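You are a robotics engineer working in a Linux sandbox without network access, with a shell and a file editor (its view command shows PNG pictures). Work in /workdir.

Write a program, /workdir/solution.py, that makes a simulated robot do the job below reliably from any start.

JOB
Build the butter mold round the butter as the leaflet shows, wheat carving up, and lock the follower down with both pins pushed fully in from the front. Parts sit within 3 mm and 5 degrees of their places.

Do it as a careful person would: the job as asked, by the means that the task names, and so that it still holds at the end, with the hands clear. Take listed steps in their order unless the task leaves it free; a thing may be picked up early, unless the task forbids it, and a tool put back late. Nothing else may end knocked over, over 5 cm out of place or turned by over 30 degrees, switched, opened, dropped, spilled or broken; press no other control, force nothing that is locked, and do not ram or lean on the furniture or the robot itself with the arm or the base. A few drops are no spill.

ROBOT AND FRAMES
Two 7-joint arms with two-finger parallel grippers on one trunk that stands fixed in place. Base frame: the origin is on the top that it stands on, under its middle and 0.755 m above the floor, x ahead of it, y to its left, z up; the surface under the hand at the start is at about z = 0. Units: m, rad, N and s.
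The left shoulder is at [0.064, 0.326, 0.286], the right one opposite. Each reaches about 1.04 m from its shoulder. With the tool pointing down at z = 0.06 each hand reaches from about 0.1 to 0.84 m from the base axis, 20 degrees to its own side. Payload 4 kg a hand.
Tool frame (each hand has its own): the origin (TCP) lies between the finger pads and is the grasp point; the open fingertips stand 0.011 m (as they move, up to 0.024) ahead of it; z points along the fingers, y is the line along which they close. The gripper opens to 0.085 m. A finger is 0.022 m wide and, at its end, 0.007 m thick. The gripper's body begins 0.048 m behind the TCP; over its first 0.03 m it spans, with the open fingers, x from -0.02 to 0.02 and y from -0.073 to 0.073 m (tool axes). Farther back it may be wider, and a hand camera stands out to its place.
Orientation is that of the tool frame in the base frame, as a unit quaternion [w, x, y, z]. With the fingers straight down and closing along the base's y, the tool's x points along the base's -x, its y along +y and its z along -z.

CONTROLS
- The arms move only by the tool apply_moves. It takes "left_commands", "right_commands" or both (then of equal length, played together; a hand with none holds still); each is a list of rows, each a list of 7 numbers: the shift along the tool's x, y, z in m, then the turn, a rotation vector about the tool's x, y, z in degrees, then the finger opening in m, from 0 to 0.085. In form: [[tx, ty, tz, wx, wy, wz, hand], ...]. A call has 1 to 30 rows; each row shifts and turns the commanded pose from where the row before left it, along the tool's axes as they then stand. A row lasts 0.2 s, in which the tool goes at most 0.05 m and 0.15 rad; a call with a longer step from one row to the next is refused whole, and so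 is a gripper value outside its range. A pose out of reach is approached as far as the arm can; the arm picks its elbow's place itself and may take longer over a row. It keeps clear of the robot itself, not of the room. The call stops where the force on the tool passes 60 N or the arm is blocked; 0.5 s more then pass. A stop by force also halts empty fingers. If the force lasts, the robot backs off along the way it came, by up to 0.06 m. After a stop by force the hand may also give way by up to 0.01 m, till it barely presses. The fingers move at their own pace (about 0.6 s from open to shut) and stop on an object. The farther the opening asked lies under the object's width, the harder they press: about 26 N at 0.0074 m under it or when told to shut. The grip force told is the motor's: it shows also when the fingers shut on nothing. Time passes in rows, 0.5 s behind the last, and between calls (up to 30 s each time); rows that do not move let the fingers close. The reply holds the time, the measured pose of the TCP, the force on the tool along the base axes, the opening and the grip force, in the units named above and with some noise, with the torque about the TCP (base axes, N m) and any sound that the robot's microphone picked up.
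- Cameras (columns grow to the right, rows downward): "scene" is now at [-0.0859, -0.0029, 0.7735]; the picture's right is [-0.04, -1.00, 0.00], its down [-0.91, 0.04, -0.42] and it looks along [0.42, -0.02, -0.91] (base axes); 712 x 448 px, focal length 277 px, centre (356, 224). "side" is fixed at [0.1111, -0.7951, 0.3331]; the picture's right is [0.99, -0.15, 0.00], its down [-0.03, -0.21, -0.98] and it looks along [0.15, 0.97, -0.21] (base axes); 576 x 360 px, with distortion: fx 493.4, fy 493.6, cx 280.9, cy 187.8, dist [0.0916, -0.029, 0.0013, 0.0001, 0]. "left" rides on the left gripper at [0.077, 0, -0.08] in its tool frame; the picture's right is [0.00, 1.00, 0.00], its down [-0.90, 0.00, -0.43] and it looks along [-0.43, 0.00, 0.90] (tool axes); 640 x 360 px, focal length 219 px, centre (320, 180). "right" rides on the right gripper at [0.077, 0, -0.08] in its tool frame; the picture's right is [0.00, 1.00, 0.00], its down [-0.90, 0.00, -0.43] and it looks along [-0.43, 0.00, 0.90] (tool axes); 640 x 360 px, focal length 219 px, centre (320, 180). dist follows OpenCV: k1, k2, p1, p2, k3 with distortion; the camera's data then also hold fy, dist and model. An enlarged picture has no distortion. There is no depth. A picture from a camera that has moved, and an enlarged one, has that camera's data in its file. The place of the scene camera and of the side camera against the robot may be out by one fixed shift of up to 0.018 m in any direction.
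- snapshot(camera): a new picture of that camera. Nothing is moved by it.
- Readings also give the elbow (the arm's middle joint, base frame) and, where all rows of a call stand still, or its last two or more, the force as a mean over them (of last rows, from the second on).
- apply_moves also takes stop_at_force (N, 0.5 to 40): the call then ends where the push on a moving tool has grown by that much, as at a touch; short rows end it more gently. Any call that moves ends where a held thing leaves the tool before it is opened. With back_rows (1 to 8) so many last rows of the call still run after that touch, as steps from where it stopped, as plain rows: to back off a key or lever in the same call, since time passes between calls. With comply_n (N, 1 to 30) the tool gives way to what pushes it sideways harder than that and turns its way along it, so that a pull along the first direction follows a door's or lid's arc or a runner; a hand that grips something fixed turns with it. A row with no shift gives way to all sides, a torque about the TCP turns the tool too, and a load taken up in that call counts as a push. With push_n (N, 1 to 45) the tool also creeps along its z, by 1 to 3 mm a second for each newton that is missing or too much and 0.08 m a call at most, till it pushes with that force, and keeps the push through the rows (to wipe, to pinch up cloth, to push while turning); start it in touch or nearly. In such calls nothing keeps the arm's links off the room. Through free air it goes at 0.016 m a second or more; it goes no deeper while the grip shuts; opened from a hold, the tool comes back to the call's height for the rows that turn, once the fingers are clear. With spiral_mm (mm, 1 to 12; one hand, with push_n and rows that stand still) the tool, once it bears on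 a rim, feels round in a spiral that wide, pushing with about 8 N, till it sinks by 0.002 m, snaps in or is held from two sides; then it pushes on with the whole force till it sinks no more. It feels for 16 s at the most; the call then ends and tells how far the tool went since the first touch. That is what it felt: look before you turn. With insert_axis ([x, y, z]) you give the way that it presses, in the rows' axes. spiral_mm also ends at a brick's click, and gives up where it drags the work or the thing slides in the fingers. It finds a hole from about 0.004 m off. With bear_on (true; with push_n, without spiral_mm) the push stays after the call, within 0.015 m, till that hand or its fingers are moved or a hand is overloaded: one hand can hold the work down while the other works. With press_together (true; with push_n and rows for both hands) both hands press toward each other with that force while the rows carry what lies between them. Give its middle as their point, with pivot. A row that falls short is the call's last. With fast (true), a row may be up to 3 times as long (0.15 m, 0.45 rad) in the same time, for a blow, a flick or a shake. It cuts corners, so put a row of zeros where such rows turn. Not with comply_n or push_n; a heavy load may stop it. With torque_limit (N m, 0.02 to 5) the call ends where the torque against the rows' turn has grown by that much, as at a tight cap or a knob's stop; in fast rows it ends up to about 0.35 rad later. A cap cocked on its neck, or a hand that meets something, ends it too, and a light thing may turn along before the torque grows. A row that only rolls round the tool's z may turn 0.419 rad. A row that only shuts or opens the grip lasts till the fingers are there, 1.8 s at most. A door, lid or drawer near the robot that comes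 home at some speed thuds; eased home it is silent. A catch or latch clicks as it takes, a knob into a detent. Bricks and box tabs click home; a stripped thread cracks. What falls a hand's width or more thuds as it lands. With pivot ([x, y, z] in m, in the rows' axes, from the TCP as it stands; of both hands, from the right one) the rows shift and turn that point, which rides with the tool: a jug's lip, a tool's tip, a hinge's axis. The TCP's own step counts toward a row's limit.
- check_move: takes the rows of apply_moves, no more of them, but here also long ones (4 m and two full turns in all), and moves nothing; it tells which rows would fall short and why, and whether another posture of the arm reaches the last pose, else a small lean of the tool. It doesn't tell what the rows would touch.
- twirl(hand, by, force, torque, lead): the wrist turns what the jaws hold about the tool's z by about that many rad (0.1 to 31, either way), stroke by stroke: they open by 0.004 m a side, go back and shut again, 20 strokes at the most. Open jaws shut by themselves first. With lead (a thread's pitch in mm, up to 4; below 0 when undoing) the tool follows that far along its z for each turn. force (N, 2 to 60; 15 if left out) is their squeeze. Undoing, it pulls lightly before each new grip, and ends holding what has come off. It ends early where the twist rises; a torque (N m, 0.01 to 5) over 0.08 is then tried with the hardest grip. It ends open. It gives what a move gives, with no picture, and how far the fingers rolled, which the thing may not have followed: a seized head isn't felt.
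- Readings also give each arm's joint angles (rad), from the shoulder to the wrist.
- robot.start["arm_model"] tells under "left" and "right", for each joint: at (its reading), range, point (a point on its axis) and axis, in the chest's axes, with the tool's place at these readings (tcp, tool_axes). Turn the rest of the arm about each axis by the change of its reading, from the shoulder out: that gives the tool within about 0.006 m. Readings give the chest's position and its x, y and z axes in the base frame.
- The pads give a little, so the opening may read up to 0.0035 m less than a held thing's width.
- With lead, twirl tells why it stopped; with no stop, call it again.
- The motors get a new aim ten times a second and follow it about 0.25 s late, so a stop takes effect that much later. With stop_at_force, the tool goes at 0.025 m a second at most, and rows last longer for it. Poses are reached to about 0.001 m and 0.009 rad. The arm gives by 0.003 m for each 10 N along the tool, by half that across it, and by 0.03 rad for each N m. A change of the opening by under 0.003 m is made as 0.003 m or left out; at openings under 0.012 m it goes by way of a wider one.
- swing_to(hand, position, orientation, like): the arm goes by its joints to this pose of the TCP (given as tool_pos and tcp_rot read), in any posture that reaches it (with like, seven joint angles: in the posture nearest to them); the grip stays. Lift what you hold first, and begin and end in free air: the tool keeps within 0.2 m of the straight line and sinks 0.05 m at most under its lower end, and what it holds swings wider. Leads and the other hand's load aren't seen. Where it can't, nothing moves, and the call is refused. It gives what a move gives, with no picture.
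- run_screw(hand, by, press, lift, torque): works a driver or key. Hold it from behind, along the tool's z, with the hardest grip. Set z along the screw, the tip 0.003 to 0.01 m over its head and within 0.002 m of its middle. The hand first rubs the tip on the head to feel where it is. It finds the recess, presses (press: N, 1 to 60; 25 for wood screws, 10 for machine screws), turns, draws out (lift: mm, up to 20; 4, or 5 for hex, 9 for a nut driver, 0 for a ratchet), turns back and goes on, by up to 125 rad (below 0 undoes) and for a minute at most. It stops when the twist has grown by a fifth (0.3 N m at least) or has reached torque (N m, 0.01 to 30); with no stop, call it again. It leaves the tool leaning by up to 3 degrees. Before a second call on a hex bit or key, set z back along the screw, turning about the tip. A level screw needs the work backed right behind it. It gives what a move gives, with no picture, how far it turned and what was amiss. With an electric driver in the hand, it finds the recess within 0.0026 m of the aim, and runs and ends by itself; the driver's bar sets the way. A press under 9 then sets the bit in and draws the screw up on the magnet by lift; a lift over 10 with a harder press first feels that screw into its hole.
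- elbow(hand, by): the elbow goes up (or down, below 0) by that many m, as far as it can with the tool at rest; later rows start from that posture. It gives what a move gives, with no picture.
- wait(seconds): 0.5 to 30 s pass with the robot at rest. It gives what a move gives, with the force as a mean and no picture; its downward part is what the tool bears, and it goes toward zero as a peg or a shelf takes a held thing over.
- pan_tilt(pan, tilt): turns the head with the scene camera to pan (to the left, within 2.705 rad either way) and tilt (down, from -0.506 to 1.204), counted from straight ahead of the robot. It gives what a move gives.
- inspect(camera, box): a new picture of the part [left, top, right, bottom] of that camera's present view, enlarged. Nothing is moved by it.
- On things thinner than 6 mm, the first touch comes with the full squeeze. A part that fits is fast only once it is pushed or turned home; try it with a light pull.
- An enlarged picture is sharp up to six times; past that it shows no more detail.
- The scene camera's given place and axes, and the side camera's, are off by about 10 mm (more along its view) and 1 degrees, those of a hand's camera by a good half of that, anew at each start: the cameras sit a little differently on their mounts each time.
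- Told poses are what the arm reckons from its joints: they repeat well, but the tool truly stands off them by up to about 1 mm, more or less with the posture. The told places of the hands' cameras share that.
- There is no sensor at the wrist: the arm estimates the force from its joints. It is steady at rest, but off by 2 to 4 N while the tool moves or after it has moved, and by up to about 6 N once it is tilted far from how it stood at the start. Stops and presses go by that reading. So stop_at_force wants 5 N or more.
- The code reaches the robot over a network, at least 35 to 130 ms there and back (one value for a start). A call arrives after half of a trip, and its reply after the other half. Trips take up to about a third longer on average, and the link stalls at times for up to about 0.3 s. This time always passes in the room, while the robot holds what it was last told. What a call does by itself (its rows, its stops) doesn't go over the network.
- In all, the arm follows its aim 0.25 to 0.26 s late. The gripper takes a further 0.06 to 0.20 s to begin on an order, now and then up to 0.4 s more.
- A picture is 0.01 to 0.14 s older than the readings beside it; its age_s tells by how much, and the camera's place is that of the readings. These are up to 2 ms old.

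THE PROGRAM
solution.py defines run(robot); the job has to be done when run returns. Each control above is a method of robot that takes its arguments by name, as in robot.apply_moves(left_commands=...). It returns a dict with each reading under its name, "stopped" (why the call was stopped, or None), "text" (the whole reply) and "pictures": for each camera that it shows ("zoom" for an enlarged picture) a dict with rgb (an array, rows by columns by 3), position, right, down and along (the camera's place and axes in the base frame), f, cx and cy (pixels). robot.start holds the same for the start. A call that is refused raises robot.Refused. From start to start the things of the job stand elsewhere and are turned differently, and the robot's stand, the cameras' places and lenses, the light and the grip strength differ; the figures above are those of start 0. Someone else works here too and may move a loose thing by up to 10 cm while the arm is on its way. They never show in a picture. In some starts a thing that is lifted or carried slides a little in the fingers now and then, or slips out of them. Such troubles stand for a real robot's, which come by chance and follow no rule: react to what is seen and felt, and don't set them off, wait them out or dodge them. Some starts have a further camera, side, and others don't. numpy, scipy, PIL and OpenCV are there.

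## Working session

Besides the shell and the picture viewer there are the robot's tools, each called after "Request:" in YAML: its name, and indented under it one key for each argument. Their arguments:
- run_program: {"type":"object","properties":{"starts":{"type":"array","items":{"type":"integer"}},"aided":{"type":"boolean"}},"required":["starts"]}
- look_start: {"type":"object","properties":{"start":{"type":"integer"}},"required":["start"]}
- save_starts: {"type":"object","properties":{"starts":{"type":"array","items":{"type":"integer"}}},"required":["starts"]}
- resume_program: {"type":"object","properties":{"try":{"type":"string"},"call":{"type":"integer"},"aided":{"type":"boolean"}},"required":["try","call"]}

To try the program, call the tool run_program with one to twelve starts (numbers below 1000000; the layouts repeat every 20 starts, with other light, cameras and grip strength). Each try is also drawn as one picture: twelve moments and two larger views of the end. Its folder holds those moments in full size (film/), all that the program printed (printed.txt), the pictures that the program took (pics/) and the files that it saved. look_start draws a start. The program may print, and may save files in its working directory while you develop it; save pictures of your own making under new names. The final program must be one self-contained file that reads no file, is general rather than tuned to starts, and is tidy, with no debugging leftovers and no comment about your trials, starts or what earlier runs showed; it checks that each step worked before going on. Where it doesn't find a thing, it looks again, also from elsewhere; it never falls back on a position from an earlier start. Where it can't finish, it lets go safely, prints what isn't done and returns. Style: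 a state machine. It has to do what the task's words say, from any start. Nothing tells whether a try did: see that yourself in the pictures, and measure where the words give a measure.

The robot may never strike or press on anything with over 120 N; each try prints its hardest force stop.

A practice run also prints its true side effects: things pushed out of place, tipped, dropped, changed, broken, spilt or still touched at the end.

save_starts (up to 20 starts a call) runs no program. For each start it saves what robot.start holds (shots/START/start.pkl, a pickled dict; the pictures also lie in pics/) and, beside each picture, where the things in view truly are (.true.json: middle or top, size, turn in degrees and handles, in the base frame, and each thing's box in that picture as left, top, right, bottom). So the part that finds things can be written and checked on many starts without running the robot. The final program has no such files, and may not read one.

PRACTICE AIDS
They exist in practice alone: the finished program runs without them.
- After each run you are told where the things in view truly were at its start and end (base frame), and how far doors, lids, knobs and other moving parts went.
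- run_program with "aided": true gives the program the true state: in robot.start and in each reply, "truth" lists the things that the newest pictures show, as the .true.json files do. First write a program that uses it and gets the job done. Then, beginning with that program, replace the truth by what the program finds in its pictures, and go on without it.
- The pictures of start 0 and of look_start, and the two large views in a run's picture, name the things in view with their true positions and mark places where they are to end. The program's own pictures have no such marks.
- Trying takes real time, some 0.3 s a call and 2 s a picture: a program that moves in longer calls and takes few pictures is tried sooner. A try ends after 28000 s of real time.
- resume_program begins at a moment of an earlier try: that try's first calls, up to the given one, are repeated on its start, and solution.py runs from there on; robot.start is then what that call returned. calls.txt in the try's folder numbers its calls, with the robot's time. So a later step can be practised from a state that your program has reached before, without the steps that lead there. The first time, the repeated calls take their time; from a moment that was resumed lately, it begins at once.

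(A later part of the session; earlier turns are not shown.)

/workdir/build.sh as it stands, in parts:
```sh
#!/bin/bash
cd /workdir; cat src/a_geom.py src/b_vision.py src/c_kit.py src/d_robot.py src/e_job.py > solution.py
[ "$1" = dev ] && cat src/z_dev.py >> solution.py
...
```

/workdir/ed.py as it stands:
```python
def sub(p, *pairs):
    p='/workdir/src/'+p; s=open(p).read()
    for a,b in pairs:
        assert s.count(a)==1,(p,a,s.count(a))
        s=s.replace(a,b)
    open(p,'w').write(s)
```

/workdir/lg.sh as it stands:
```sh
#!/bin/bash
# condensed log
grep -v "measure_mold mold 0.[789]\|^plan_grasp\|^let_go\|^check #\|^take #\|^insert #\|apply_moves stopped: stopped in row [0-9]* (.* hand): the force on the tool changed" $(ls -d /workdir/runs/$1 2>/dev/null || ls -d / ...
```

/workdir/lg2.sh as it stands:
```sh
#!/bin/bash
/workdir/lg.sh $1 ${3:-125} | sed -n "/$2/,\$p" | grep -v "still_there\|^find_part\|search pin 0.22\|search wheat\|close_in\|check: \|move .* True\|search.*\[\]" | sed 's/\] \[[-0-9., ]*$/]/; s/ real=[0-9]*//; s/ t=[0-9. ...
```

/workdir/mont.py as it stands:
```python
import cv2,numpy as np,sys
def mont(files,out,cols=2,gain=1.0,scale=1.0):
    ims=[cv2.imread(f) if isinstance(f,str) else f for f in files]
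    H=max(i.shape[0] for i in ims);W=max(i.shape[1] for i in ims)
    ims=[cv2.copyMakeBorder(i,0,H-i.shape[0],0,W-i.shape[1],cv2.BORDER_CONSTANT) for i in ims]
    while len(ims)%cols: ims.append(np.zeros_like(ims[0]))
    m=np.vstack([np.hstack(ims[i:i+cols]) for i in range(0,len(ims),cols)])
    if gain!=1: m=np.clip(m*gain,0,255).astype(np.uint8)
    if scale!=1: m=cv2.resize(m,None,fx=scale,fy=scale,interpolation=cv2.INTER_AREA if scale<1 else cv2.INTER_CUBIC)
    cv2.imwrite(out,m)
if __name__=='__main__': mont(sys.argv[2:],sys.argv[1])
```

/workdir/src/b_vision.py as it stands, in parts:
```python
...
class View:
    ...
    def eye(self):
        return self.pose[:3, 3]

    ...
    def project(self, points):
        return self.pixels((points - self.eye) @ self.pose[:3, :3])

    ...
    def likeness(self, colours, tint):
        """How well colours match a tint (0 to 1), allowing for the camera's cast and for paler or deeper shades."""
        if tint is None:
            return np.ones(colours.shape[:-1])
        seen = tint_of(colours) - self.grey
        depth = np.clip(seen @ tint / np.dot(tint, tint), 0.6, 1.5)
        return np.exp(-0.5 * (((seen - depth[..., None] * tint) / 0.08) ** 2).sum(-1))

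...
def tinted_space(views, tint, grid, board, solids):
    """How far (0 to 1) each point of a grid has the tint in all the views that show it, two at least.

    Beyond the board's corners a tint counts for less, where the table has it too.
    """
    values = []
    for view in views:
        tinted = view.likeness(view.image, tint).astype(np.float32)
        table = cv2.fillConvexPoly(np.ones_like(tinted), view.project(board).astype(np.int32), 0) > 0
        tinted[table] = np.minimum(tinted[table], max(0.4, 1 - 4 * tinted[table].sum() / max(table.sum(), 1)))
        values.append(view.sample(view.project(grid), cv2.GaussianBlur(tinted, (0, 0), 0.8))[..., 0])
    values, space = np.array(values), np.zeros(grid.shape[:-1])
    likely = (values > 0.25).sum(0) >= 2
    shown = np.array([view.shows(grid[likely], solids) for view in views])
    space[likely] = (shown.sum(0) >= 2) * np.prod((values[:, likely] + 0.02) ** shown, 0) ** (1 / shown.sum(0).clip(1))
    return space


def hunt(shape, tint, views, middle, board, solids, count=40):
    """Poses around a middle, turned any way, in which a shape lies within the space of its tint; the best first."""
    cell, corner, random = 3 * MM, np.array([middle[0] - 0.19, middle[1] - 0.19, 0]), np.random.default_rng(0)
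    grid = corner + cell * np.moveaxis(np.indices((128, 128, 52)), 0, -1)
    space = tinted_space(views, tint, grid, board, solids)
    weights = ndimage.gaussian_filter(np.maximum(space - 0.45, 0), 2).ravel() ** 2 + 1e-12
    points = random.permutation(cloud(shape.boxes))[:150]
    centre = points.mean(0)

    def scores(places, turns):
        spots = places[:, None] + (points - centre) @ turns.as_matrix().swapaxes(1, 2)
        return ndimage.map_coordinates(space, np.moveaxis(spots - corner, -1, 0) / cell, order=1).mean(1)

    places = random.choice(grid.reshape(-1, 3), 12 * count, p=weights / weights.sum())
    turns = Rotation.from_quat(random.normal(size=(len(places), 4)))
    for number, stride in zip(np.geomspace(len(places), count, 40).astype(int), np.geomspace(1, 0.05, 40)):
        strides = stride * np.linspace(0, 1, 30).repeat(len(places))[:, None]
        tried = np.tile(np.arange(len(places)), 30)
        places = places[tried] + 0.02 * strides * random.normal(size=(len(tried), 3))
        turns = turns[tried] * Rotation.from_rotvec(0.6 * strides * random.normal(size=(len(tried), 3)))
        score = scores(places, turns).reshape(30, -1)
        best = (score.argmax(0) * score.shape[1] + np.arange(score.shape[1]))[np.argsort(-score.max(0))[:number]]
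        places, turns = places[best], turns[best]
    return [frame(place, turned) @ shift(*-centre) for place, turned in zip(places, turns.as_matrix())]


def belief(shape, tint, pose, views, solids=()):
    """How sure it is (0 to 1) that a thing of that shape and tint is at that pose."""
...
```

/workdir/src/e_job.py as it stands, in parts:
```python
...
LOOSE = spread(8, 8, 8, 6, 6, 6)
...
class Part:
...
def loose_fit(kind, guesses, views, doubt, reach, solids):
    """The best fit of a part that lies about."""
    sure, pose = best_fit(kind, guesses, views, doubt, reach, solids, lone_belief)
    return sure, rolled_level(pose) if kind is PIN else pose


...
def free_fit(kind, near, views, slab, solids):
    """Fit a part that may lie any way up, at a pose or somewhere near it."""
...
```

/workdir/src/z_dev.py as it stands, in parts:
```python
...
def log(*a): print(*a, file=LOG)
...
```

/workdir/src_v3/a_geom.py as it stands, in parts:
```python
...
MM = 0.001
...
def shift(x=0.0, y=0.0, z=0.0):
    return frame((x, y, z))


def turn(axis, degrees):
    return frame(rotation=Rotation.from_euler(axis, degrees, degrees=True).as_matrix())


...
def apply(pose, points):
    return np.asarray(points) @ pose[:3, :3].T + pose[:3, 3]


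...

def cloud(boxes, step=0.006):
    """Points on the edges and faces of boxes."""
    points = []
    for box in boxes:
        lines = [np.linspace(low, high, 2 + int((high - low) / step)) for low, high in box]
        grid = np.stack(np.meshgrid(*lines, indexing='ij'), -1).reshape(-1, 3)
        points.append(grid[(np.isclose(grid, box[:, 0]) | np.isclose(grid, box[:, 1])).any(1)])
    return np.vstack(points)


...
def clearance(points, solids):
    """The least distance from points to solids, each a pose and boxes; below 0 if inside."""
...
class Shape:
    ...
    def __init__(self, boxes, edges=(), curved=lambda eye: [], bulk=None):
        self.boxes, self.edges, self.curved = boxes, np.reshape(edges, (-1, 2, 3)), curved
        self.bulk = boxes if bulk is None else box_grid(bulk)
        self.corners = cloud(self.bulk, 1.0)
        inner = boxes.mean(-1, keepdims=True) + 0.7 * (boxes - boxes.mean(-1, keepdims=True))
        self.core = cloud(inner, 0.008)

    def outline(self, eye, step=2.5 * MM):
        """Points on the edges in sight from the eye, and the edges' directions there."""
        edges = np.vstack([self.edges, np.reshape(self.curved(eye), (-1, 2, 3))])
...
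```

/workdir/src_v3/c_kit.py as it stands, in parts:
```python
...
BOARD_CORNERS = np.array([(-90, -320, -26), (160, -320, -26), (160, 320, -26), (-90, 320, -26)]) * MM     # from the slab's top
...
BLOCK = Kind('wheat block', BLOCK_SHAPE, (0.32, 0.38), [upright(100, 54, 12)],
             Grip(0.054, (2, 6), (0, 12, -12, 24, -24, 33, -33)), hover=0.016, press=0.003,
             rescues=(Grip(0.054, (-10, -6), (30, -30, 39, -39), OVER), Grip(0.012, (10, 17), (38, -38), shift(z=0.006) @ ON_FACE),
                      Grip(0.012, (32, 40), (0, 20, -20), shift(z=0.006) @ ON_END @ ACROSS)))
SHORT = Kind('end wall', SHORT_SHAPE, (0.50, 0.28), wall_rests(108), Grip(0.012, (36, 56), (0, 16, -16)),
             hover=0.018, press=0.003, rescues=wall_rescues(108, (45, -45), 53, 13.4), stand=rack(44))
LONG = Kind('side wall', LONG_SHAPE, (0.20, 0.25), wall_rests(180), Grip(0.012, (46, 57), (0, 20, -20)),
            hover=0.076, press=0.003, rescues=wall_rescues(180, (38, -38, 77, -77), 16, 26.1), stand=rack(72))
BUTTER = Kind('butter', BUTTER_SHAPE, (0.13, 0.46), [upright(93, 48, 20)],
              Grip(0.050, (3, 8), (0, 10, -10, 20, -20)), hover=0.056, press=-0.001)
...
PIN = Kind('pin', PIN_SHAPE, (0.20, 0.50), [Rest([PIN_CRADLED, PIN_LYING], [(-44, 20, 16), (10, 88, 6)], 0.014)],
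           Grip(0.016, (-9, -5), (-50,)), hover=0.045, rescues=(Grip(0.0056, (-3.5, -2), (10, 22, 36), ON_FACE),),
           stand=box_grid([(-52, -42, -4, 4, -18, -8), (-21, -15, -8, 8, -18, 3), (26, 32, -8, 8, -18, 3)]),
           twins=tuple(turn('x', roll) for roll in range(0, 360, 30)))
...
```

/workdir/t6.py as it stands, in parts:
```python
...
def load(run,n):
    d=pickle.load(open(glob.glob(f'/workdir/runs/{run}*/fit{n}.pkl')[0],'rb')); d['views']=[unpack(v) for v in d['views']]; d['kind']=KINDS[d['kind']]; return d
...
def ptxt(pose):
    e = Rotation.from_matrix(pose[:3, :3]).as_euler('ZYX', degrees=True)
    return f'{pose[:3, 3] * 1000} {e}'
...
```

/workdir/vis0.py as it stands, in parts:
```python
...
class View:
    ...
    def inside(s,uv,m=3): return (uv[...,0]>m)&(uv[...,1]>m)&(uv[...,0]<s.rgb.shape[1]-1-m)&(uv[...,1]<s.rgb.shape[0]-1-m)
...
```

View /workdir/v/a.png

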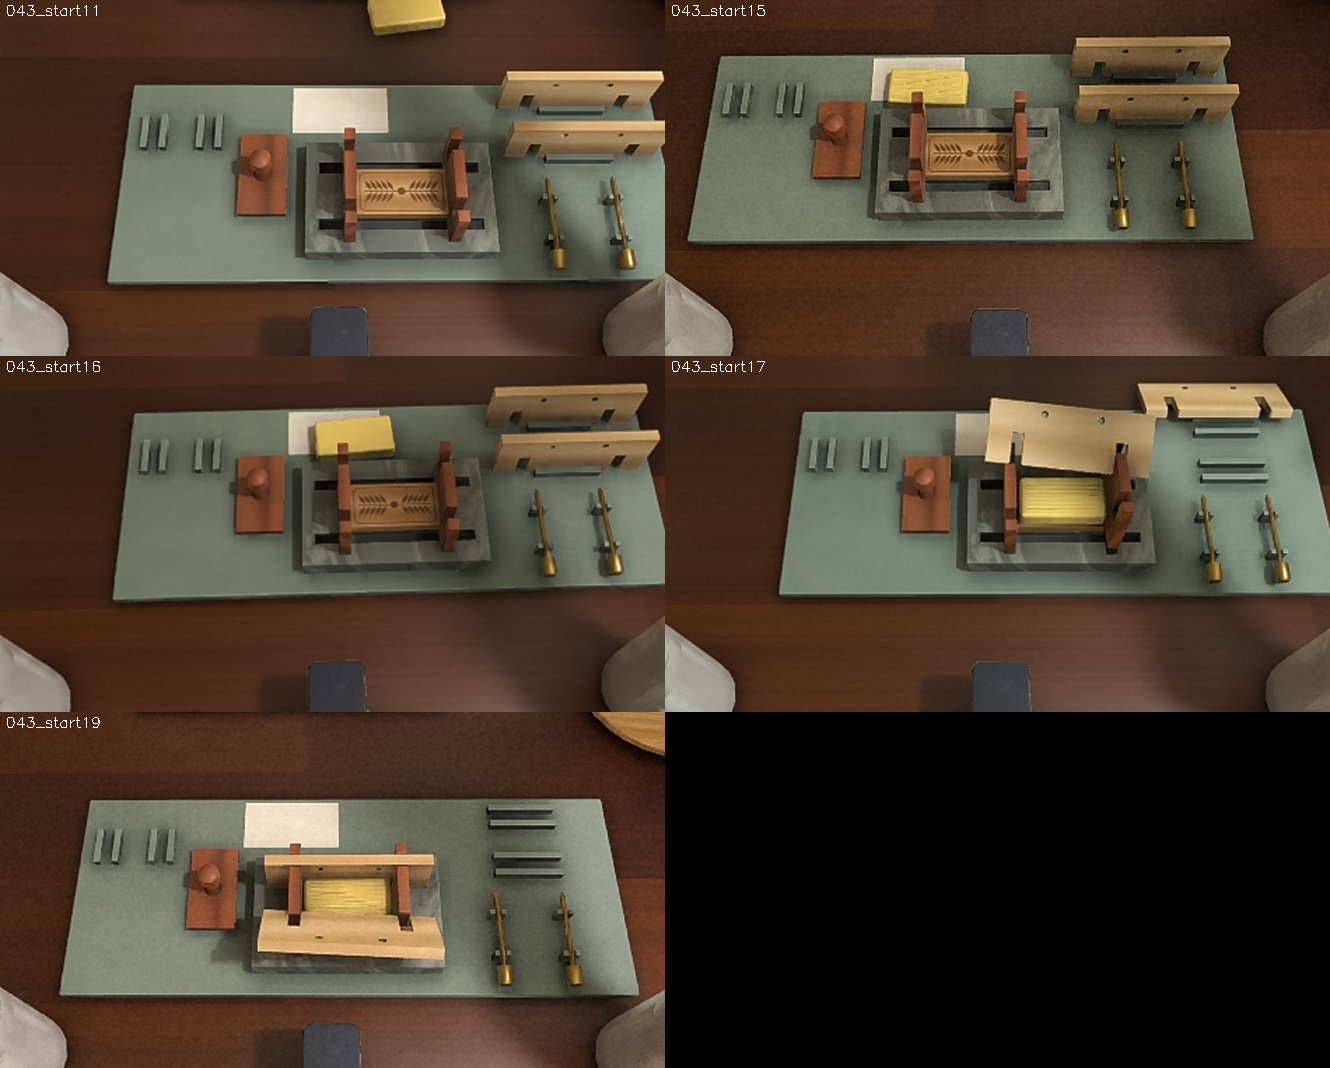

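```bash
cd /workdir && sed -n '/SABOTAGE the butter/,$p' runs/043_start16/log.txt | grep "move.*False\|^take\|^plan" | cut -c1-110 | head -12; echo 15; ./lg2.sh 043_start15 "SABOTAGE the butter" 120 | grep -v "stops so far\|search\|free_fit" | head -12; echo 19; ./lg2.sh 043_start19 "SABOTAGE the front" 130 | grep -v "stops so far\|search\|free_fit" | head -24; grep -c "check: " runs/043_start19/log.txt
```

```text
    move left False off [-0.  -0.3  0.2] 0.4 [1.5, -0.5, -0.3] [1.148, 0.489, 0.068, 1.723, -0.031, 0.932, 0.4
plan_grasp #241 t=448.4 real=425    
plan_grasp #242 t=448.4 real=429    
take #247 t=460.7 real=438   ('[369.5 -29.7  12. ] [94.4  0.   0. ]', 'err [-1.5 -1.7 -0. ] (true yaw -86.0 ti
plan_grasp #247 t=460.7 real=438    
plan_grasp #264 t=496.8 real=472    
take #269 t=506.2 real=480   ('[370.5 -29.3  11.1] [94.2  0.   0. ]', 'err [-0.5 -1.3 -0.9] (true yaw -86.0 ti
plan_grasp #269 t=506.2 real=480    
plan_grasp #273 t=515.2 real=489    
take #278 t=527.3 real=499   ('[369.5 -29.8  12.3] [94.4  0.   0. ]', 'err [-1.5 -1.8  0.3] (true yaw -86.0 ti
plan_grasp #278 t=527.3 real=500    
plan_grasp #295 t=563.2 real=528    
15
SABOTAGE the butter [294.1 47.8 135.8] [90. 0.1 -0.1]
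 move left False off [30.7 16.8 -0.4] 0.1 [-1.0, -0.3, 0.2] [1.178, 0.311, 0.428, 2.051, -0.178, 0.812, 0.925]
dropped #181 (0.0611, 0.3)
 [46] check butter 0.09 [263.6 29.7 51.] [90. 0.3 0.2] err [-102.3 -51.3 39.] ( -93.0 tilt 0)
 [48] check butter 0.10 [264.2 28.6 56.] [89.7 0. -0.3] err [-101.8 -52.4 44.] ( -93.0 tilt 0)
 [50] check butter 0.21 [293.5 48.5 137.4] [91.7 0.5 -1.4] err [-72.7 -32.4 125.4] ( -93.0 tilt 0)
survey #194 
 [51] survey butter 0.86 [0.96, 0.79, 0.95, 0.91] [364.4 79.2 11.7] [86.7 0.6 1.6] err [-1.3 -1.7 -0.3] ( -93.0 tilt 0)
 swing right [1.302, -0.667, 1.553, 1.703, 0.12, 1.62, -1.319] -> [-0.6, 0.223, 0.326, 1.681, -0.358, 1.737, -0.532]
survey #214 
 [52] survey butter 0.88 [0.9, 0.94, 0.95, 0.96] [363.7 81.5 12.3] [-92.9 -0.2 0.2] err [-2.3 0.5 0.3] ( -93.0 tilt 0)
 swing left [1.508, -0.307, 2.203, 1.698, -0.161, 1.651, -0.812] -> [-0.578, 0.222, 0.365, 1.686, -0.368, 1.74, -0.524]
19
SABOTAGE the front wall [182.1 -17.1 136.9] [-90.2 0.2 -0.3]
 move right False off [0.4 0.3 0.2] 0.3 [-0.1, 0.7, -0.6] [0.422, 0.333, -0.97, 1.976, 0.321, 0.997, 0.023]
dropped #222 (0.0, 24.9)
 [55] check side wall 0.36 [0.39, 0.3] [180.6 -17.3 36.2] [-90.2 1.8 -0.7] err [16. 1.7 -30.8] ( -92.0 tilt 47)
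 [56] measure_mold mold 0.45 [214.6 -19. 38.] [0.2 0.1 0.1] err [-0.4 1. 0.] ( -90.0 tilt 0)
 [57] check side wall 0.24 [0.16, 0.3] [179.9 -18.7 34.] [-90.2 1.2 -0.4] err [15.2 0.6 -33.1] ( -92.0 tilt 47)
 [59] check side wall 0.33 [0.32, 0.34] [180.4 -17.1 34.4] [-89.9 1.2 0.2] err [15.2 2.2 -32.6] ( -92.0 tilt 47)
survey #235 
 [60] survey side wall 0.43 [0.0, 0.96, 0.0, 0.0] [210.9 -2.8 10.4] [-92.3 -0.8 92.3] err [-72. 18.5 -55.] ( -90.0 tilt 0)
 swing left [1.3, -0.627, 1.599, 1.7, 0.096, 1.623, -1.264] -> [-0.59, 0.22, 0.354, 1.686, -0.361, 1.737, -0.513]
approach #255 ('left', 0, 0, 0, 0) 
 move left False off [1. -1.3 2.] 0.4 [2.2, -1.2, 0.3] [0.628, 0.386, -0.75, 1.874, 0.304, 1.0, 0.105]
 [61] approach side wall 0.34 [149.9 -20.6 38.8] [88.8 1.9 -13.4] err [-22.9 0.7 -29.2] ( -92.0 tilt 47)
survey #260 
 [62] survey side wall 0.20 [0.34, 0.16, 0.23, 0.24] [180.8 -5.4 111.6] [-95.9 2.5 161.7] err [5.3 17.1 -21.6] ( -92.0 tilt 47)
 swing left [1.33, -0.468, 1.827, 1.702, -0.03, 1.621, -1.045] -> [-0.593, 0.225, 0.349, 1.684, -0.363, 1.74, -0.522]
survey #294 
 move left False off [-0.7 0.2 -2.] 0.4 [1.6, 0.7, 0.7] [0.431, 0.442, -0.962, 1.894, 0.424, 1.03, 1.817]
 [63] survey side wall 0.53 [0.08, 0.52, 0.55, 0.49] [262. -16.9 30.7] [90.3 -0.1 -0.] err [13. 3. 0.7] ( -90.0 tilt 0)
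 move left False off [-1.2 1.6 -1.9] 0.5 [0.9, -1.2, -0.9] [-0.059, 0.346, 1.115, 1.702, -0.464, 1.848, -0.265]
survey #329 
 [64] survey side wall 0.53 [0.09, 0.52, 0.56, 0.49] [261.7 -16.9 30.7] [90.3 -0.2 0.1] err [12.8 3. 0.7] ( -90.0 tilt 0)
 swing left [1.354, -0.881, 1.321, 1.705, 0.286, 1.674, -1.607] -> [-0.599, 0.223, 0.337, 1.682, -0.36, 1.738, -0.527]
survey #364 
0
```

```bash
cd /workdir && ./lg.sh 043_start17 135 | sed -n '/SABOTAGE the back/,$p' | grep -v "stops so far\|search\|free_fit\|check: \|still_there\|^find_part\|swing" | sed 's/\] \[[-0-9., ]*$/]/; s/ real=[0-9]*//; s/ t=[0-9.]*//' | awk '!(/measure_hold/ && prev==$4 $5 $6) {print} {prev=$4 $5 $6}' | head -56
```

```text
SABOTAGE the back wall [297. -72.2 135.7] [-90. -0.2 0.1]
 move right False off [-0.5 0.2 -0.2] 0.3 [1.2, -2.6, 0.3] [0.749, 0.229, -0.096, 1.957, 0.031, 0.96, 0.71]
dropped #335 (0.0, 22.6)
 [59] measure_mold mold 0.57 [266.3 -71.4 38.5] [0.3 -0.1 0.1] err [1.3 -1.3 0.5] ( -90.0 tilt 0)
 [60] measure_mold mold 0.58 [266.5 -72.7 38.8] [0.4 0. -0.] err [1.5 -2.7 0.8] ( -90.0 tilt 0)
 [61] check side wall 0.37 [299.7 -72.5 30.7] [-88.5 -0.1 0.3] err [-17.4 1.5 -45.3] ( -94.0 tilt 61)
 [62] measure_mold mold 0.55 [266.4 -70.9 38.7] [0.1 0. -0.] err [1.4 -0.9 0.7] ( -90.0 tilt 0)
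 [63] check side wall 0.28 [300.2 -71.9 38.9] [-90. 0.8 1.2] err [-17.5 1.6 -37.1] ( -94.0 tilt 61)
 [64] measure_mold mold 0.38 [265.8 -72.5 39.] [0.1 0. 0.] err [0.8 -2.5 1.] ( -90.0 tilt 0)
 [65] check side wall 0.21 [300.9 -71.8 38.9] [-89.7 0.9 0.9] err [-16.6 1.6 -37.1] ( -94.0 tilt 61)
survey #348 
 [66] survey side wall 0.17 [0.14, 0.23, 0.3, 0.22] [327.8 -69.3 55.1] [91.2 -4.5 -3.2] err [9. 2. -21.] ( -94.0 tilt 61)
approach #367 ('right', 0, 0, 0, 1) 
 [67] approach side wall 0.87 [395.7 -287.9 12.7] [90. 0. 0.] err [0.7 -2.9 0.7] ( -90.0 tilt 0)
 [68] approach side wall 0.90 [0.91, 0.99] [395.7 -287.9 12.9] [90. 0. 0.] err [0.7 -2.9 0.9] ( -90.0 tilt 0)
 move right True off [0.2 0.5 0.8] 0.3 [0.4, -0.5, 1.5] 
 [69] take side wall 1.00 [395.9 -287.8 13.2] [90. -0. 0.] err [0.9 -2.8 1.2] ( -90.0 tilt 0)
carry #374 (0.0121, 30.2)
 [70] measure_mold mold 0.50 [266.7 -71.5 39.3] [0.3 0.1 -0.] err [1.7 -1.5 1.3] ( -90.0 tilt 0)
 [71] measure_hold side wall 0.94 [299.5 -70.9 136.] [-89.8 0.3 -0.1] err [0.5 -1. 1.] ( -90.0 tilt 0)
 move right False off [-0.8 0.8 3.3] 0.3 [-0.3, -2.0, 7.2] [0.749, 0.274, -0.093, 1.993, 0.035, 0.874, 0.714]
 move right False off [0.1 1.1 2.9] 0.1 [-2.7, -1.8, 15.7] [0.745, 0.278, -0.093, 1.99, 0.031, 0.878, 0.716]
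 [72] measure_mold mold 0.46 [266.2 -71.8 38.5] [0.1 0. -0.] err [1.2 -1.8 0.5] ( -90.0 tilt 0)
 [73] measure_hold side wall 0.94 [300.5 -69.5 109.6] [-89.7 0.9 -0.1] err [1.5 -2. 1.6] ( -90.0 tilt 1)
 move right False off [0.4 -0.6 82.1] 0.7 [-0.4, -1.1, 2.0] 
 move right False off [0.3 -0.1 2.8] 0.3 [-2.0, -1.3, 6.8] [0.756, 0.283, -0.093, 1.983, 0.045, 0.888, 0.695]
 move right False off [-0. 0.3 2.4] 0.2 [-2.7, -1.1, 11.3] [0.761, 0.288, -0.091, 1.977, 0.051, 0.895, 0.684]
 [74] measure_mold mold 0.43 [266.3 -71.5 38.7] [0.1 0. -0.] err [1.3 -1.5 0.7] ( -90.0 tilt 0)
 [75] measure_hold side wall 0.94 [300.3 -69.7 109.9] [-89.8 0.5 0.1] err [1.3 -2.1 1.9] ( -90.0 tilt 1)
 move right False off [-0.6 0. 82.3] 0.4 [-0.6, -0.6, 1.6] 
 move right False off [0.4 0.5 3.3] 0.4 [-2.0, -0.2, 5.8] [0.761, 0.297, -0.093, 1.965, 0.054, 0.911, 0.681]
 move right False off [-0.3 0.4 2.8] 0.3 [-2.8, -0.2, 14.3] [0.766, 0.293, -0.091, 1.972, 0.058, 0.902, 0.668]
 [76] measure_mold mold 0.47 [266.6 -71.6 38.6] [0.1 0. -0.] err [1.6 -1.6 0.6] ( -90.0 tilt 0)
 [77] measure_hold side wall 0.94 [300.3 -69.7 109.6] [-90.2 0.7 -0.] err [1.4 -1.1 2.6] ( -90.0 tilt 1)
 move right False off [-0.2 0. 82.1] 0.4 [-1.1, -0.4, 0.8] 
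 move right False off [0.3 0.2 3.] 0.4 [-2.2, -0.2, 7.6] [0.777, 0.297, -0.091, 1.967, 0.073, 0.911, 0.649]
 move right False off [0.1 0. 2.7] 0.2 [-2.6, 0.7, 9.9] [0.773, 0.297, -0.093, 1.967, 0.072, 0.911, 0.654]
 [78] measure_mold mold 0.52 [266.6 -72. 38.6] [0.1 0. -0.] err [1.6 -2. 0.6] ( -90.0 tilt 0)
 [79] measure_hold side wall 0.87 [0.65, 0.89] [300.2 -71.4 108.1] [-90.1 0.8 -0.2] err [1.4 -2.8 1.1] ( -90.0 tilt 1)
 move right False off [0.4 -0.9 81.] 0.4 [-1.6, -0.5, 2.1] 
 move right False off [0.5 0.6 2.] 0.4 [-1.9, -1.2, 6.1] [0.785, 0.305, -0.094, 1.955, 0.087, 0.927, 0.641]
 [80] measure_mold mold 0.52 [266.6 -71.9 38.6] [0. 0. 0.] err [0.6 -1.9 0.6] ( -90.0 tilt 0)
 [81] measure_hold side wall 0.93 [299.9 -70.2 109.4] [-89.9 0.9 -0.2] err [1. -1.7 2.4] ( -90.0 tilt 1)
 [82] measure_hold side wall 0.94 [299.9 -70.6 109.9] [-89.9 0.6 -0.2] err [1. -1.9 2.9] ( -90.0 tilt 1)
 move right False off [-1. 0.9 82.2] 0.1 [-0.8, -0.6, 3.6] 
 move right False off [0.2 0.2 3.2] 0.1 [-2.4, 0.7, 8.6] [0.787, 0.309, -0.094, 1.951, 0.094, 0.932, 0.628]
 move right False off [-0.5 0.2 2.6] 0.2 [-3.4, 0.0, 15.3] [0.787, 0.309, -0.096, 1.955, 0.093, 0.927, 0.63]
put_back #407 
 move right False off [-0.7 -3.9 -2.4] 1.3 [2.1, -0.8, 1.2] [0.223, 0.354, 0.122, 2.14, -0.037, 0.648, 1.478]
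 move right False off [0.4 0.9 7.2] 0.3 [0.8, -2.0, -0.3] 
survey #411 
 [83] survey side wall 0.86 [0.91, 0.89, 0.83, 0.87] [396.2 -284.3 13.7] [90. -0. -0.2] err [1. -2.3 1.7] ( -90.0 tilt 0)
approach #431 ('right', -20, 0, 0, 1) 
 [84] approach side wall 0.83 [396. -285. 13.1] [90. 0. 0.] err [1. -3. 1.1] ( -90.0 tilt 0)
 [85] approach side wall 0.84 [0.79, 0.97] [395.7 -285.5 12.] [90. 0. 0.] err [0.7 -3.5 0.] ( -90.0 tilt 0)
 move right True off [-0.2 0.9 0.4] 0.2 [2.2, -1.1, 2.9] 
```

```bash
cd /workdir && cat t17.py; python3 t17.py 043_start19 60
```

```text
from t6 import *
d=load(sys.argv[1],int(sys.argv[2])); k=d['kind']; ims=[]
for v in d['views'][:2]:
    t=v.likeness(v.image,k.tint).astype(np.float32); t-=0.6*cv2.morphologyEx(t,cv2.MORPH_OPEN,np.ones((61,61)))
    ims.append(np.hstack([np.clip(v.raw[...,::-1]*1.3,0,255).astype(np.uint8),cv2.cvtColor((t*255).astype(np.uint8),cv2.COLOR_GRAY2BGR)]))
cv2.imwrite('v/a.png',np.vstack(ims))
```

View /workdir/v/a.png

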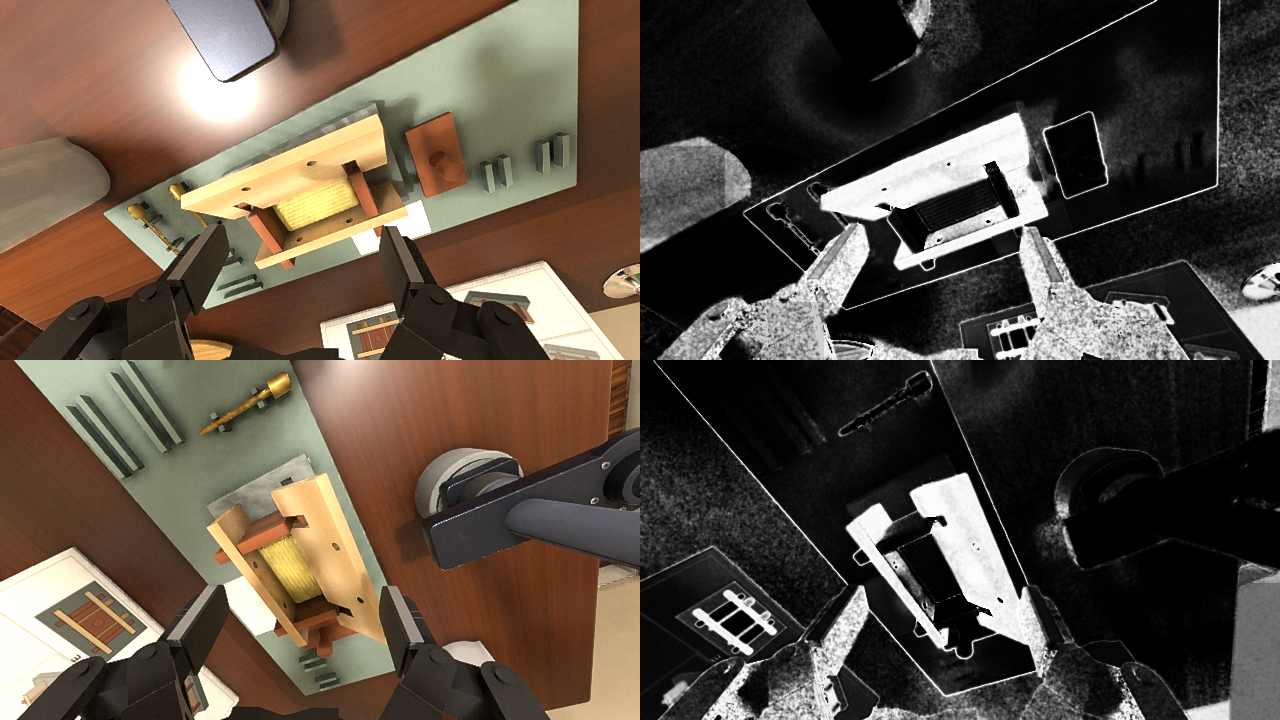

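```bash
cd /workdir && cat > t27.py <<'EOF'
from t6 import *
import re
from multiprocessing import Pool
cv2.setNumThreads(1)
cases=[]
for run in sorted(glob.glob('runs/03[3467]_*')+glob.glob('runs/04[0-9]_*')):
    seen=[]
    for l in open(run+'/log.txt'):
        m=re.match(r'\s+\[(\d+)\] survey ([a-z ]+) ([01]\.\d\d)',l)
        if m and 'err' in l:
            d=pickle.load(open(f'{run}/fit{m[1]}.pkl','rb')); near=d['guesses'][:3,3]
            key=(m[2],tuple(sorted(tuple(np.round(np.array(t['centre'])*100)) for t in d['truth'])))
            if seen.count(key)<2 and min(np.linalg.norm((t['centre']-near)[:2]) for t in d['truth'])<0.16: cases.append((run[5:],int(m[1]))); seen.append(key)
def one(c):
    d=load(*c); k=d['kind']; t=time.time()
    s,p=free_fit(k,d['guesses'],d['views'],d['solids'][0][0],d['solids']); mid=Part(k,p).middle
    b=k.shape.corners; mid=apply(p,(b.min(0)+b.max(0))/2)
    tr=min(d['truth'],key=lambda u:np.linalg.norm(u['centre']-mid))
    return f"{c[0][:3]}_{c[0][9:]}:{c[1]} {k.name[:6]} {s:.2f} e{np.linalg.norm(tr['centre']-mid)*1000:.0f} t{tr['tilt']}", np.linalg.norm(tr['centre']-mid)<0.004 and s>0.5, time.time()-t
if __name__=='__main__':
    if len(sys.argv)>1: exec(sys.argv[1])
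    with Pool(2) as p: res=p.map(one,cases,1)
    print(sum(r[1] for r in res),'of',len(res),'mean s',np.mean([r[2] for r in res]).round(1)); print('; '.join(r[0] for r in res if not r[1]))
EOF
OMP_NUM_THREADS=1 OPENBLAS_NUM_THREADS=1 python3 t27.py
cat > e1_tmp.py <<'EOF'
from ed import sub
sub('a_geom.py',
('''def cloud(boxes, step=0.006):
    """Points on the edges and faces of boxes."""''','''def cloud(boxes, step=0.006, edges_only=False):
    """Points on the faces of boxes, or on their edges only."""'''),
('''(np.isclose(grid, box[:, 0]) | np.isclose(grid, box[:, 1])).any(1)])''','''(np.isclose(grid, box[:, 0]) | np.isclose(grid, box[:, 1])).sum(1) > edges_only])'''),
('''        self.core = cloud(inner, 0.008)
''','''        self.core = cloud(inner, 0.008)
        halo = cloud(self.bulk + [-4 * MM, 4 * MM], 0.008, edges_only=True)
        self.halo = halo[[clearance(point[None], [(np.eye(4), self.bulk)]) > 5 * MM for point in halo]]
'''))
sub('b_vision.py',
('''    """Poses around a middle, turned any way, in which a shape lies within the space of its tint; the best first."""''',
'''    """Poses around a middle, turned any way, in which a shape just fills the space of its tint; the best first."""'''),
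('''    points = random.permutation(cloud(shape.boxes))[:150]
    centre = points.mean(0)
''','''    inside, outside = random.choice(cloud(shape.boxes), 100), random.choice(shape.halo, 80)
    points, signs = np.vstack([inside, outside]), np.r_[np.full(100, 1 / 100), np.full(80, -HALO / 80)]
    centre = inside.mean(0)
'''),
('''/ cell, order=1).mean(1)''','''/ cell, order=1) @ signs'''),
('''def hunt(''','''HALO = 0.6


def hunt('''))
EOF
python3 e1_tmp.py && rm e1_tmp.py;  OMP_NUM_THREADS=1 OPENBLAS_NUM_THREADS=1 python3 t27.py
```

```text
31 of 35 mean s 9.0
043_17:66 side w 0.17 e23 t61; 043_17:196 side w 0.59 e5 t115; 043_19:60 side w 0.43 e92 t0; 043_19:62 side w 0.20 e28 t47
32 of 35 mean s 11.2
043_17:196 side w 0.59 e5 t115; 043_19:60 side w 0.29 e31 t47; 043_19:62 side w 0.29 e37 t47
```

```bash
cd /workdir && cat > t28.py <<'EOF'
from t6 import *
ims=[]
for c in (('043_start19',60),('043_start19',62)):
    d=load(*c); k=d['kind']; S=d['solids']; V=d['views']; mid=Part(k,d['guesses']).middle
    cell, corner = 3 * MM, np.array([mid[0] - 0.19, mid[1] - 0.19, 0])
    grid = corner + cell * np.moveaxis(np.indices((128, 128, 52)), 0, -1)
    sp=tinted_space(V,k.tint,grid,apply(S[0][0],BOARD_CORNERS),S)
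    print([(v.eye*1000).round() for v in V])
    g=shift(0.165,-0.02,0.101)@turn('z',-92)
    for roll in (47,-47,133,-133):
        s,p=loose_fit(k,[g@turn('x',roll)@shift(z=-0.034)],V,LOOSE,7*MM,S); print(roll,round(s,2),ptxt(p),[round(belief(k.shape,k.tint,p,[v],S),2) for v in V])
    h=hunt(k.shape,k.tint,V,mid,apply(S[0][0],BOARD_CORNERS),S)
    for p in h[:40:8]: print('  hunt',(Part(k,p).middle*1000).round(),ptxt(p).split('] ')[1])
    ims.append(np.hstack([cv2.resize((sp[32:96,j].T[::-1]*255).astype(np.uint8),None,fx=4,fy=4,interpolation=0) for j in (38,50,63,76,88)]))
cv2.imwrite('v/a.png',np.vstack(ims))
EOF
python3 t28.py
```

```text
[array([101.,  49., 285.]), array([ 126., -132.,  286.]), array([297., -82., 285.]), array([248.,  99., 286.])]
47 0.83 [190.93 -17.47  78.41] [-92.14   1.62  46.9 ] [np.float64(0.94), np.float64(0.81), np.float64(0.94), np.float64(0.82)]
-47 0.18 [143.65 -19.29  73.34] [-92.03   1.03 -42.5 ] [np.float64(0.29), np.float64(0.29), np.float64(0.11), np.float64(0.17)]
133 0.25 [190.79 -18.86 121.79] [-92.22   0.27 136.12] [np.float64(0.36), np.float64(0.32), np.float64(0.22), np.float64(0.2)]
-133 0.56 [141.23 -16.91 124.89] [ -92.14    1.61 -133.1 ] [np.float64(0.61), np.float64(0.58), np.float64(0.68), np.float64(0.63)]
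  hunt [180. -20.  70.] [ 88.04   3.01 179.89]
  hunt [179. -19.  72.] [-89.06   1.03   2.69]
  hunt [176. -19.  66.] [  90.89   -0.07 -167.85]
  hunt [174. -19.  69.] [91.22  1.87 38.74]
  hunt [170. -19.  64.] [  90.65   -2.34 -140.43]
[array([107.,  58., 285.]), array([ 119., -127.,  287.]), array([ 246., -100.,  286.]), array([222.,  85., 286.])]
47 0.84 [190.86 -17.4   78.58] [-92.16   1.57  46.78] [np.float64(0.91), np.float64(0.85), np.float64(0.81), np.float64(0.88)]
-47 0.2 [139.11 -17.25  79.58] [-92.3    1.28 -48.43] [np.float64(0.29), np.float64(0.25), np.float64(0.18), np.float64(0.18)]
133 0.26 [190.59 -20.23 124.4 ] [-91.77   1.32 138.07] [np.float64(0.35), np.float64(0.36), np.float64(0.23), np.float64(0.21)]
-133 0.54 [141.27 -16.81 125.14] [ -92.16    1.57 -133.22] [np.float64(0.58), np.float64(0.62), np.float64(0.53), np.float64(0.62)]
  hunt [178. -18.  73.] [-88.88   0.32   2.87]
  hunt [169. -18.  73.] [77.75  0.95  5.49]
  hunt [169. -18.  73.] [-95.41   0.02 -21.39]
  hunt [169. -18.  71.] [  88.44    1.26 -150.8 ]
  hunt [167. -18.  72.] [84.26  1.77 25.27]
```

View /workdir/v/a.png

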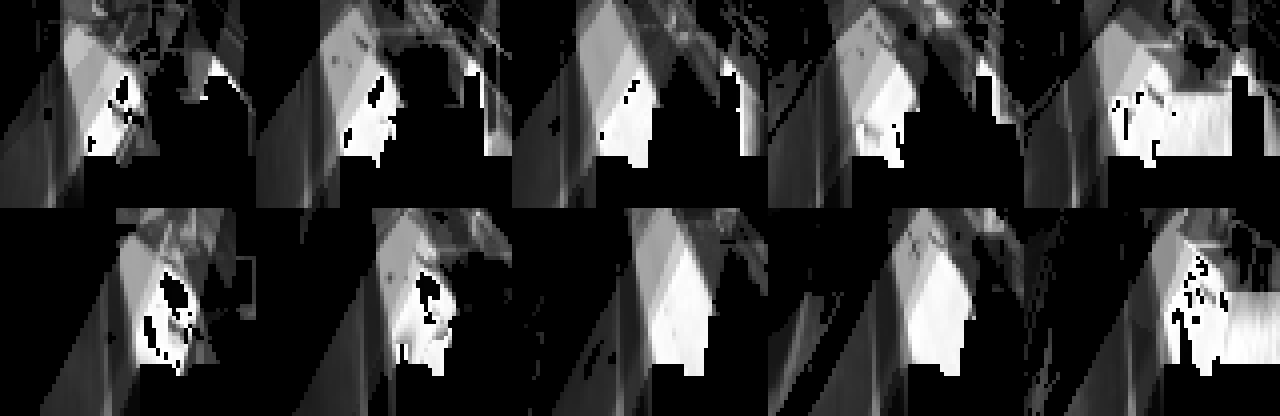

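```bash
cd /workdir && cat > e1_tmp.py <<'EOF'
from ed import sub
sub('b_vision.py',
('''        tinted[table] = np.minimum(tinted[table], max(0.4, 1 - 4 * tinted[table].sum() / max(table.sum(), 1)))
''','''        tinted[table] = np.minimum(tinted[table], max(0.4, 1 - 2 * np.median(np.r_[0, tinted[table]])))
'''))
EOF
python3 e1_tmp.py && rm e1_tmp.py; export OMP_NUM_THREADS=1 OPENBLAS_NUM_THREADS=1; python3 t27.py; python3 t28.py | grep hunt; cat > t29.py <<'EOF'
from t6 import *
import re
# table likeness by start
for run in sorted(glob.glob('runs/043_*'))+glob.glob('runs/03[347]_*'):
    ms=[m for m in (re.match(r'\s+\[(\d+)\] survey',l) for l in open(run+'/log.txt')) if m]
    d=load(run[5:],int(ms[0][1])); out=[]
    for k in (BLOCK,SHORT,LONG,BUTTER,PIN):
        r=[]
        for v in d['views']:
            t=v.likeness(v.image,k.tint).astype(np.float32); table=cv2.fillConvexPoly(np.ones_like(t),v.project(apply(d['solids'][0][0],BOARD_CORNERS)).astype(np.int32),0)>0
            r.append(np.median(t[table]))
        out.append(np.mean(r))
    print(run,np.round(out,2))
EOF
python3 t29.py
```

```text
35 of 35 mean s 10.2

  hunt [179. -19.  73.] [ 88.17   0.78 177.91]
  hunt [166. -18. 101.] [-91.6    1.06  52.02]
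  hunt [172. -20.  73.] [  89.04    2.74 -164.48]
  hunt [173. -19.  70.] [  89.94    0.03 -163.95]
  hunt [175. -19.  69.] [91.31  2.18 39.05]
  hunt [178. -18.  73.] [-88.93   0.61   2.58]
  hunt [165. -18. 102.] [-91.87   1.54  46.26]
  hunt [169. -18.  73.] [77.99  0.84  5.82]
  hunt [169. -19.  73.] [-83.06  -0.06 177.31]
  hunt [158. -18.  73.] [ -90.43   -1.5  -160.21]
runs/043_start11 [0.14 0.38 0.12 0.   0.  ]
runs/043_start15 [0.11 0.51 0.1  0.   0.  ]
runs/043_start16 [0.08 0.41 0.09 0.   0.  ]
runs/043_start17 [0.08 0.36 0.1  0.   0.  ]
runs/043_start19 [0.12 0.44 0.1  0.   0.  ]
runs/043_start7 [0.09 0.48 0.09 0.   0.  ]
runs/037_start9 [0.07 0.25 0.12 0.   0.  ]
runs/033_start18 [0.12 0.48 0.13 0.   0.  ]
runs/034_start18 [0.13 0.47 0.13 0.   0.  ]
```

```bash
cd /workdir && cat t20.py; python3 - <<'EOF'
import glob,json,collections,numpy as np
res=collections.defaultdict(list)
for d in glob.glob('shots/*'):
    th={}
    for f in glob.glob(d+'/pics/*.true.json'):
        t=json.load(open(f)); t=t['things'] if isinstance(t,dict) else t
        for u in t: th[u['name'],tuple(np.round(u['centre'],2))]=u
    s=[u for u in th.values() if 'slab' in u['name']]
    if not s: continue
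    s=np.array(s[0]['centre'])
    for u in th.values():
        if any(w in u['name'] for w in ('leaflet','candle','turntable','shaker','plant','chair')): res[u['name']].append([*(np.array(u['centre'])-s*[1,1,0]),*u['size']])
for k,v in res.items(): v=np.array(v)*1000; print(k,len(v),v.min(0).round(),v.max(0).round())
EOF
```

```text
from t6 import *
import types
def mkjob(run,n):
    st=pickle.load(open(f'runs/{run}/state{n}.pkl','rb')); job=Job(types.SimpleNamespace(start=st['start']))
    job.slab=st['slab']; job.placed={STEPS[k]:v for k,v in st['placed'].items()}; job.step=next(s for s in STEPS if s not in job.placed)
    job.loose=[Part(KINDS[k],p) for k,p in st['loose'] if KINDS[k] is not job.step.kind]; job.stands=st.get('stands',[]); return job
def rooms(job):
    kind=job.step.kind; out=[]
    for g,grip in enumerate(kind.rescues):
        hand=cloud(hand_boxes(grip.opening),0.008); best=[]
        for o,t,l,y,(v,V) in itertools.product(grip.offsets,grip.tips,(0,20,-20,45,-45),(0,180),enumerate(kind.twins)):
            tool=job.part.pose@V@grip.hold(o,t,l,y)
            if tool[2,2]<-0.65: P=apply(tool,hand); best.append((round(min(job.room(P,job.obstacles()),clearance(P,[job.part.solid]))*1000,1),round(clearance(P,[job.part.solid])*1000,1),o,t,l,y,v))
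        print(g,[tuple(map(float,b)) for b in sorted(best)[::-1][:3]])
def plan(job):
    t=time.time(); G=sorted([*job.grasps(job.rig.arms),*job.rescues()],key=lambda g:g.cost); print(len(G),round(time.time()-t),[(round(float(g.cost),1),g.name) for g in G[:5]])
if __name__=='__main__':
    job=mkjob(sys.argv[1],sys.argv[2]); job.part=Part(job.step.kind,load(sys.argv[3],int(sys.argv[4]))['pose'],True); rooms(job); plan(job)Traceback (most recent call last):
  File "<stdin>", line 12, in <module>
KeyError: 'size'
```

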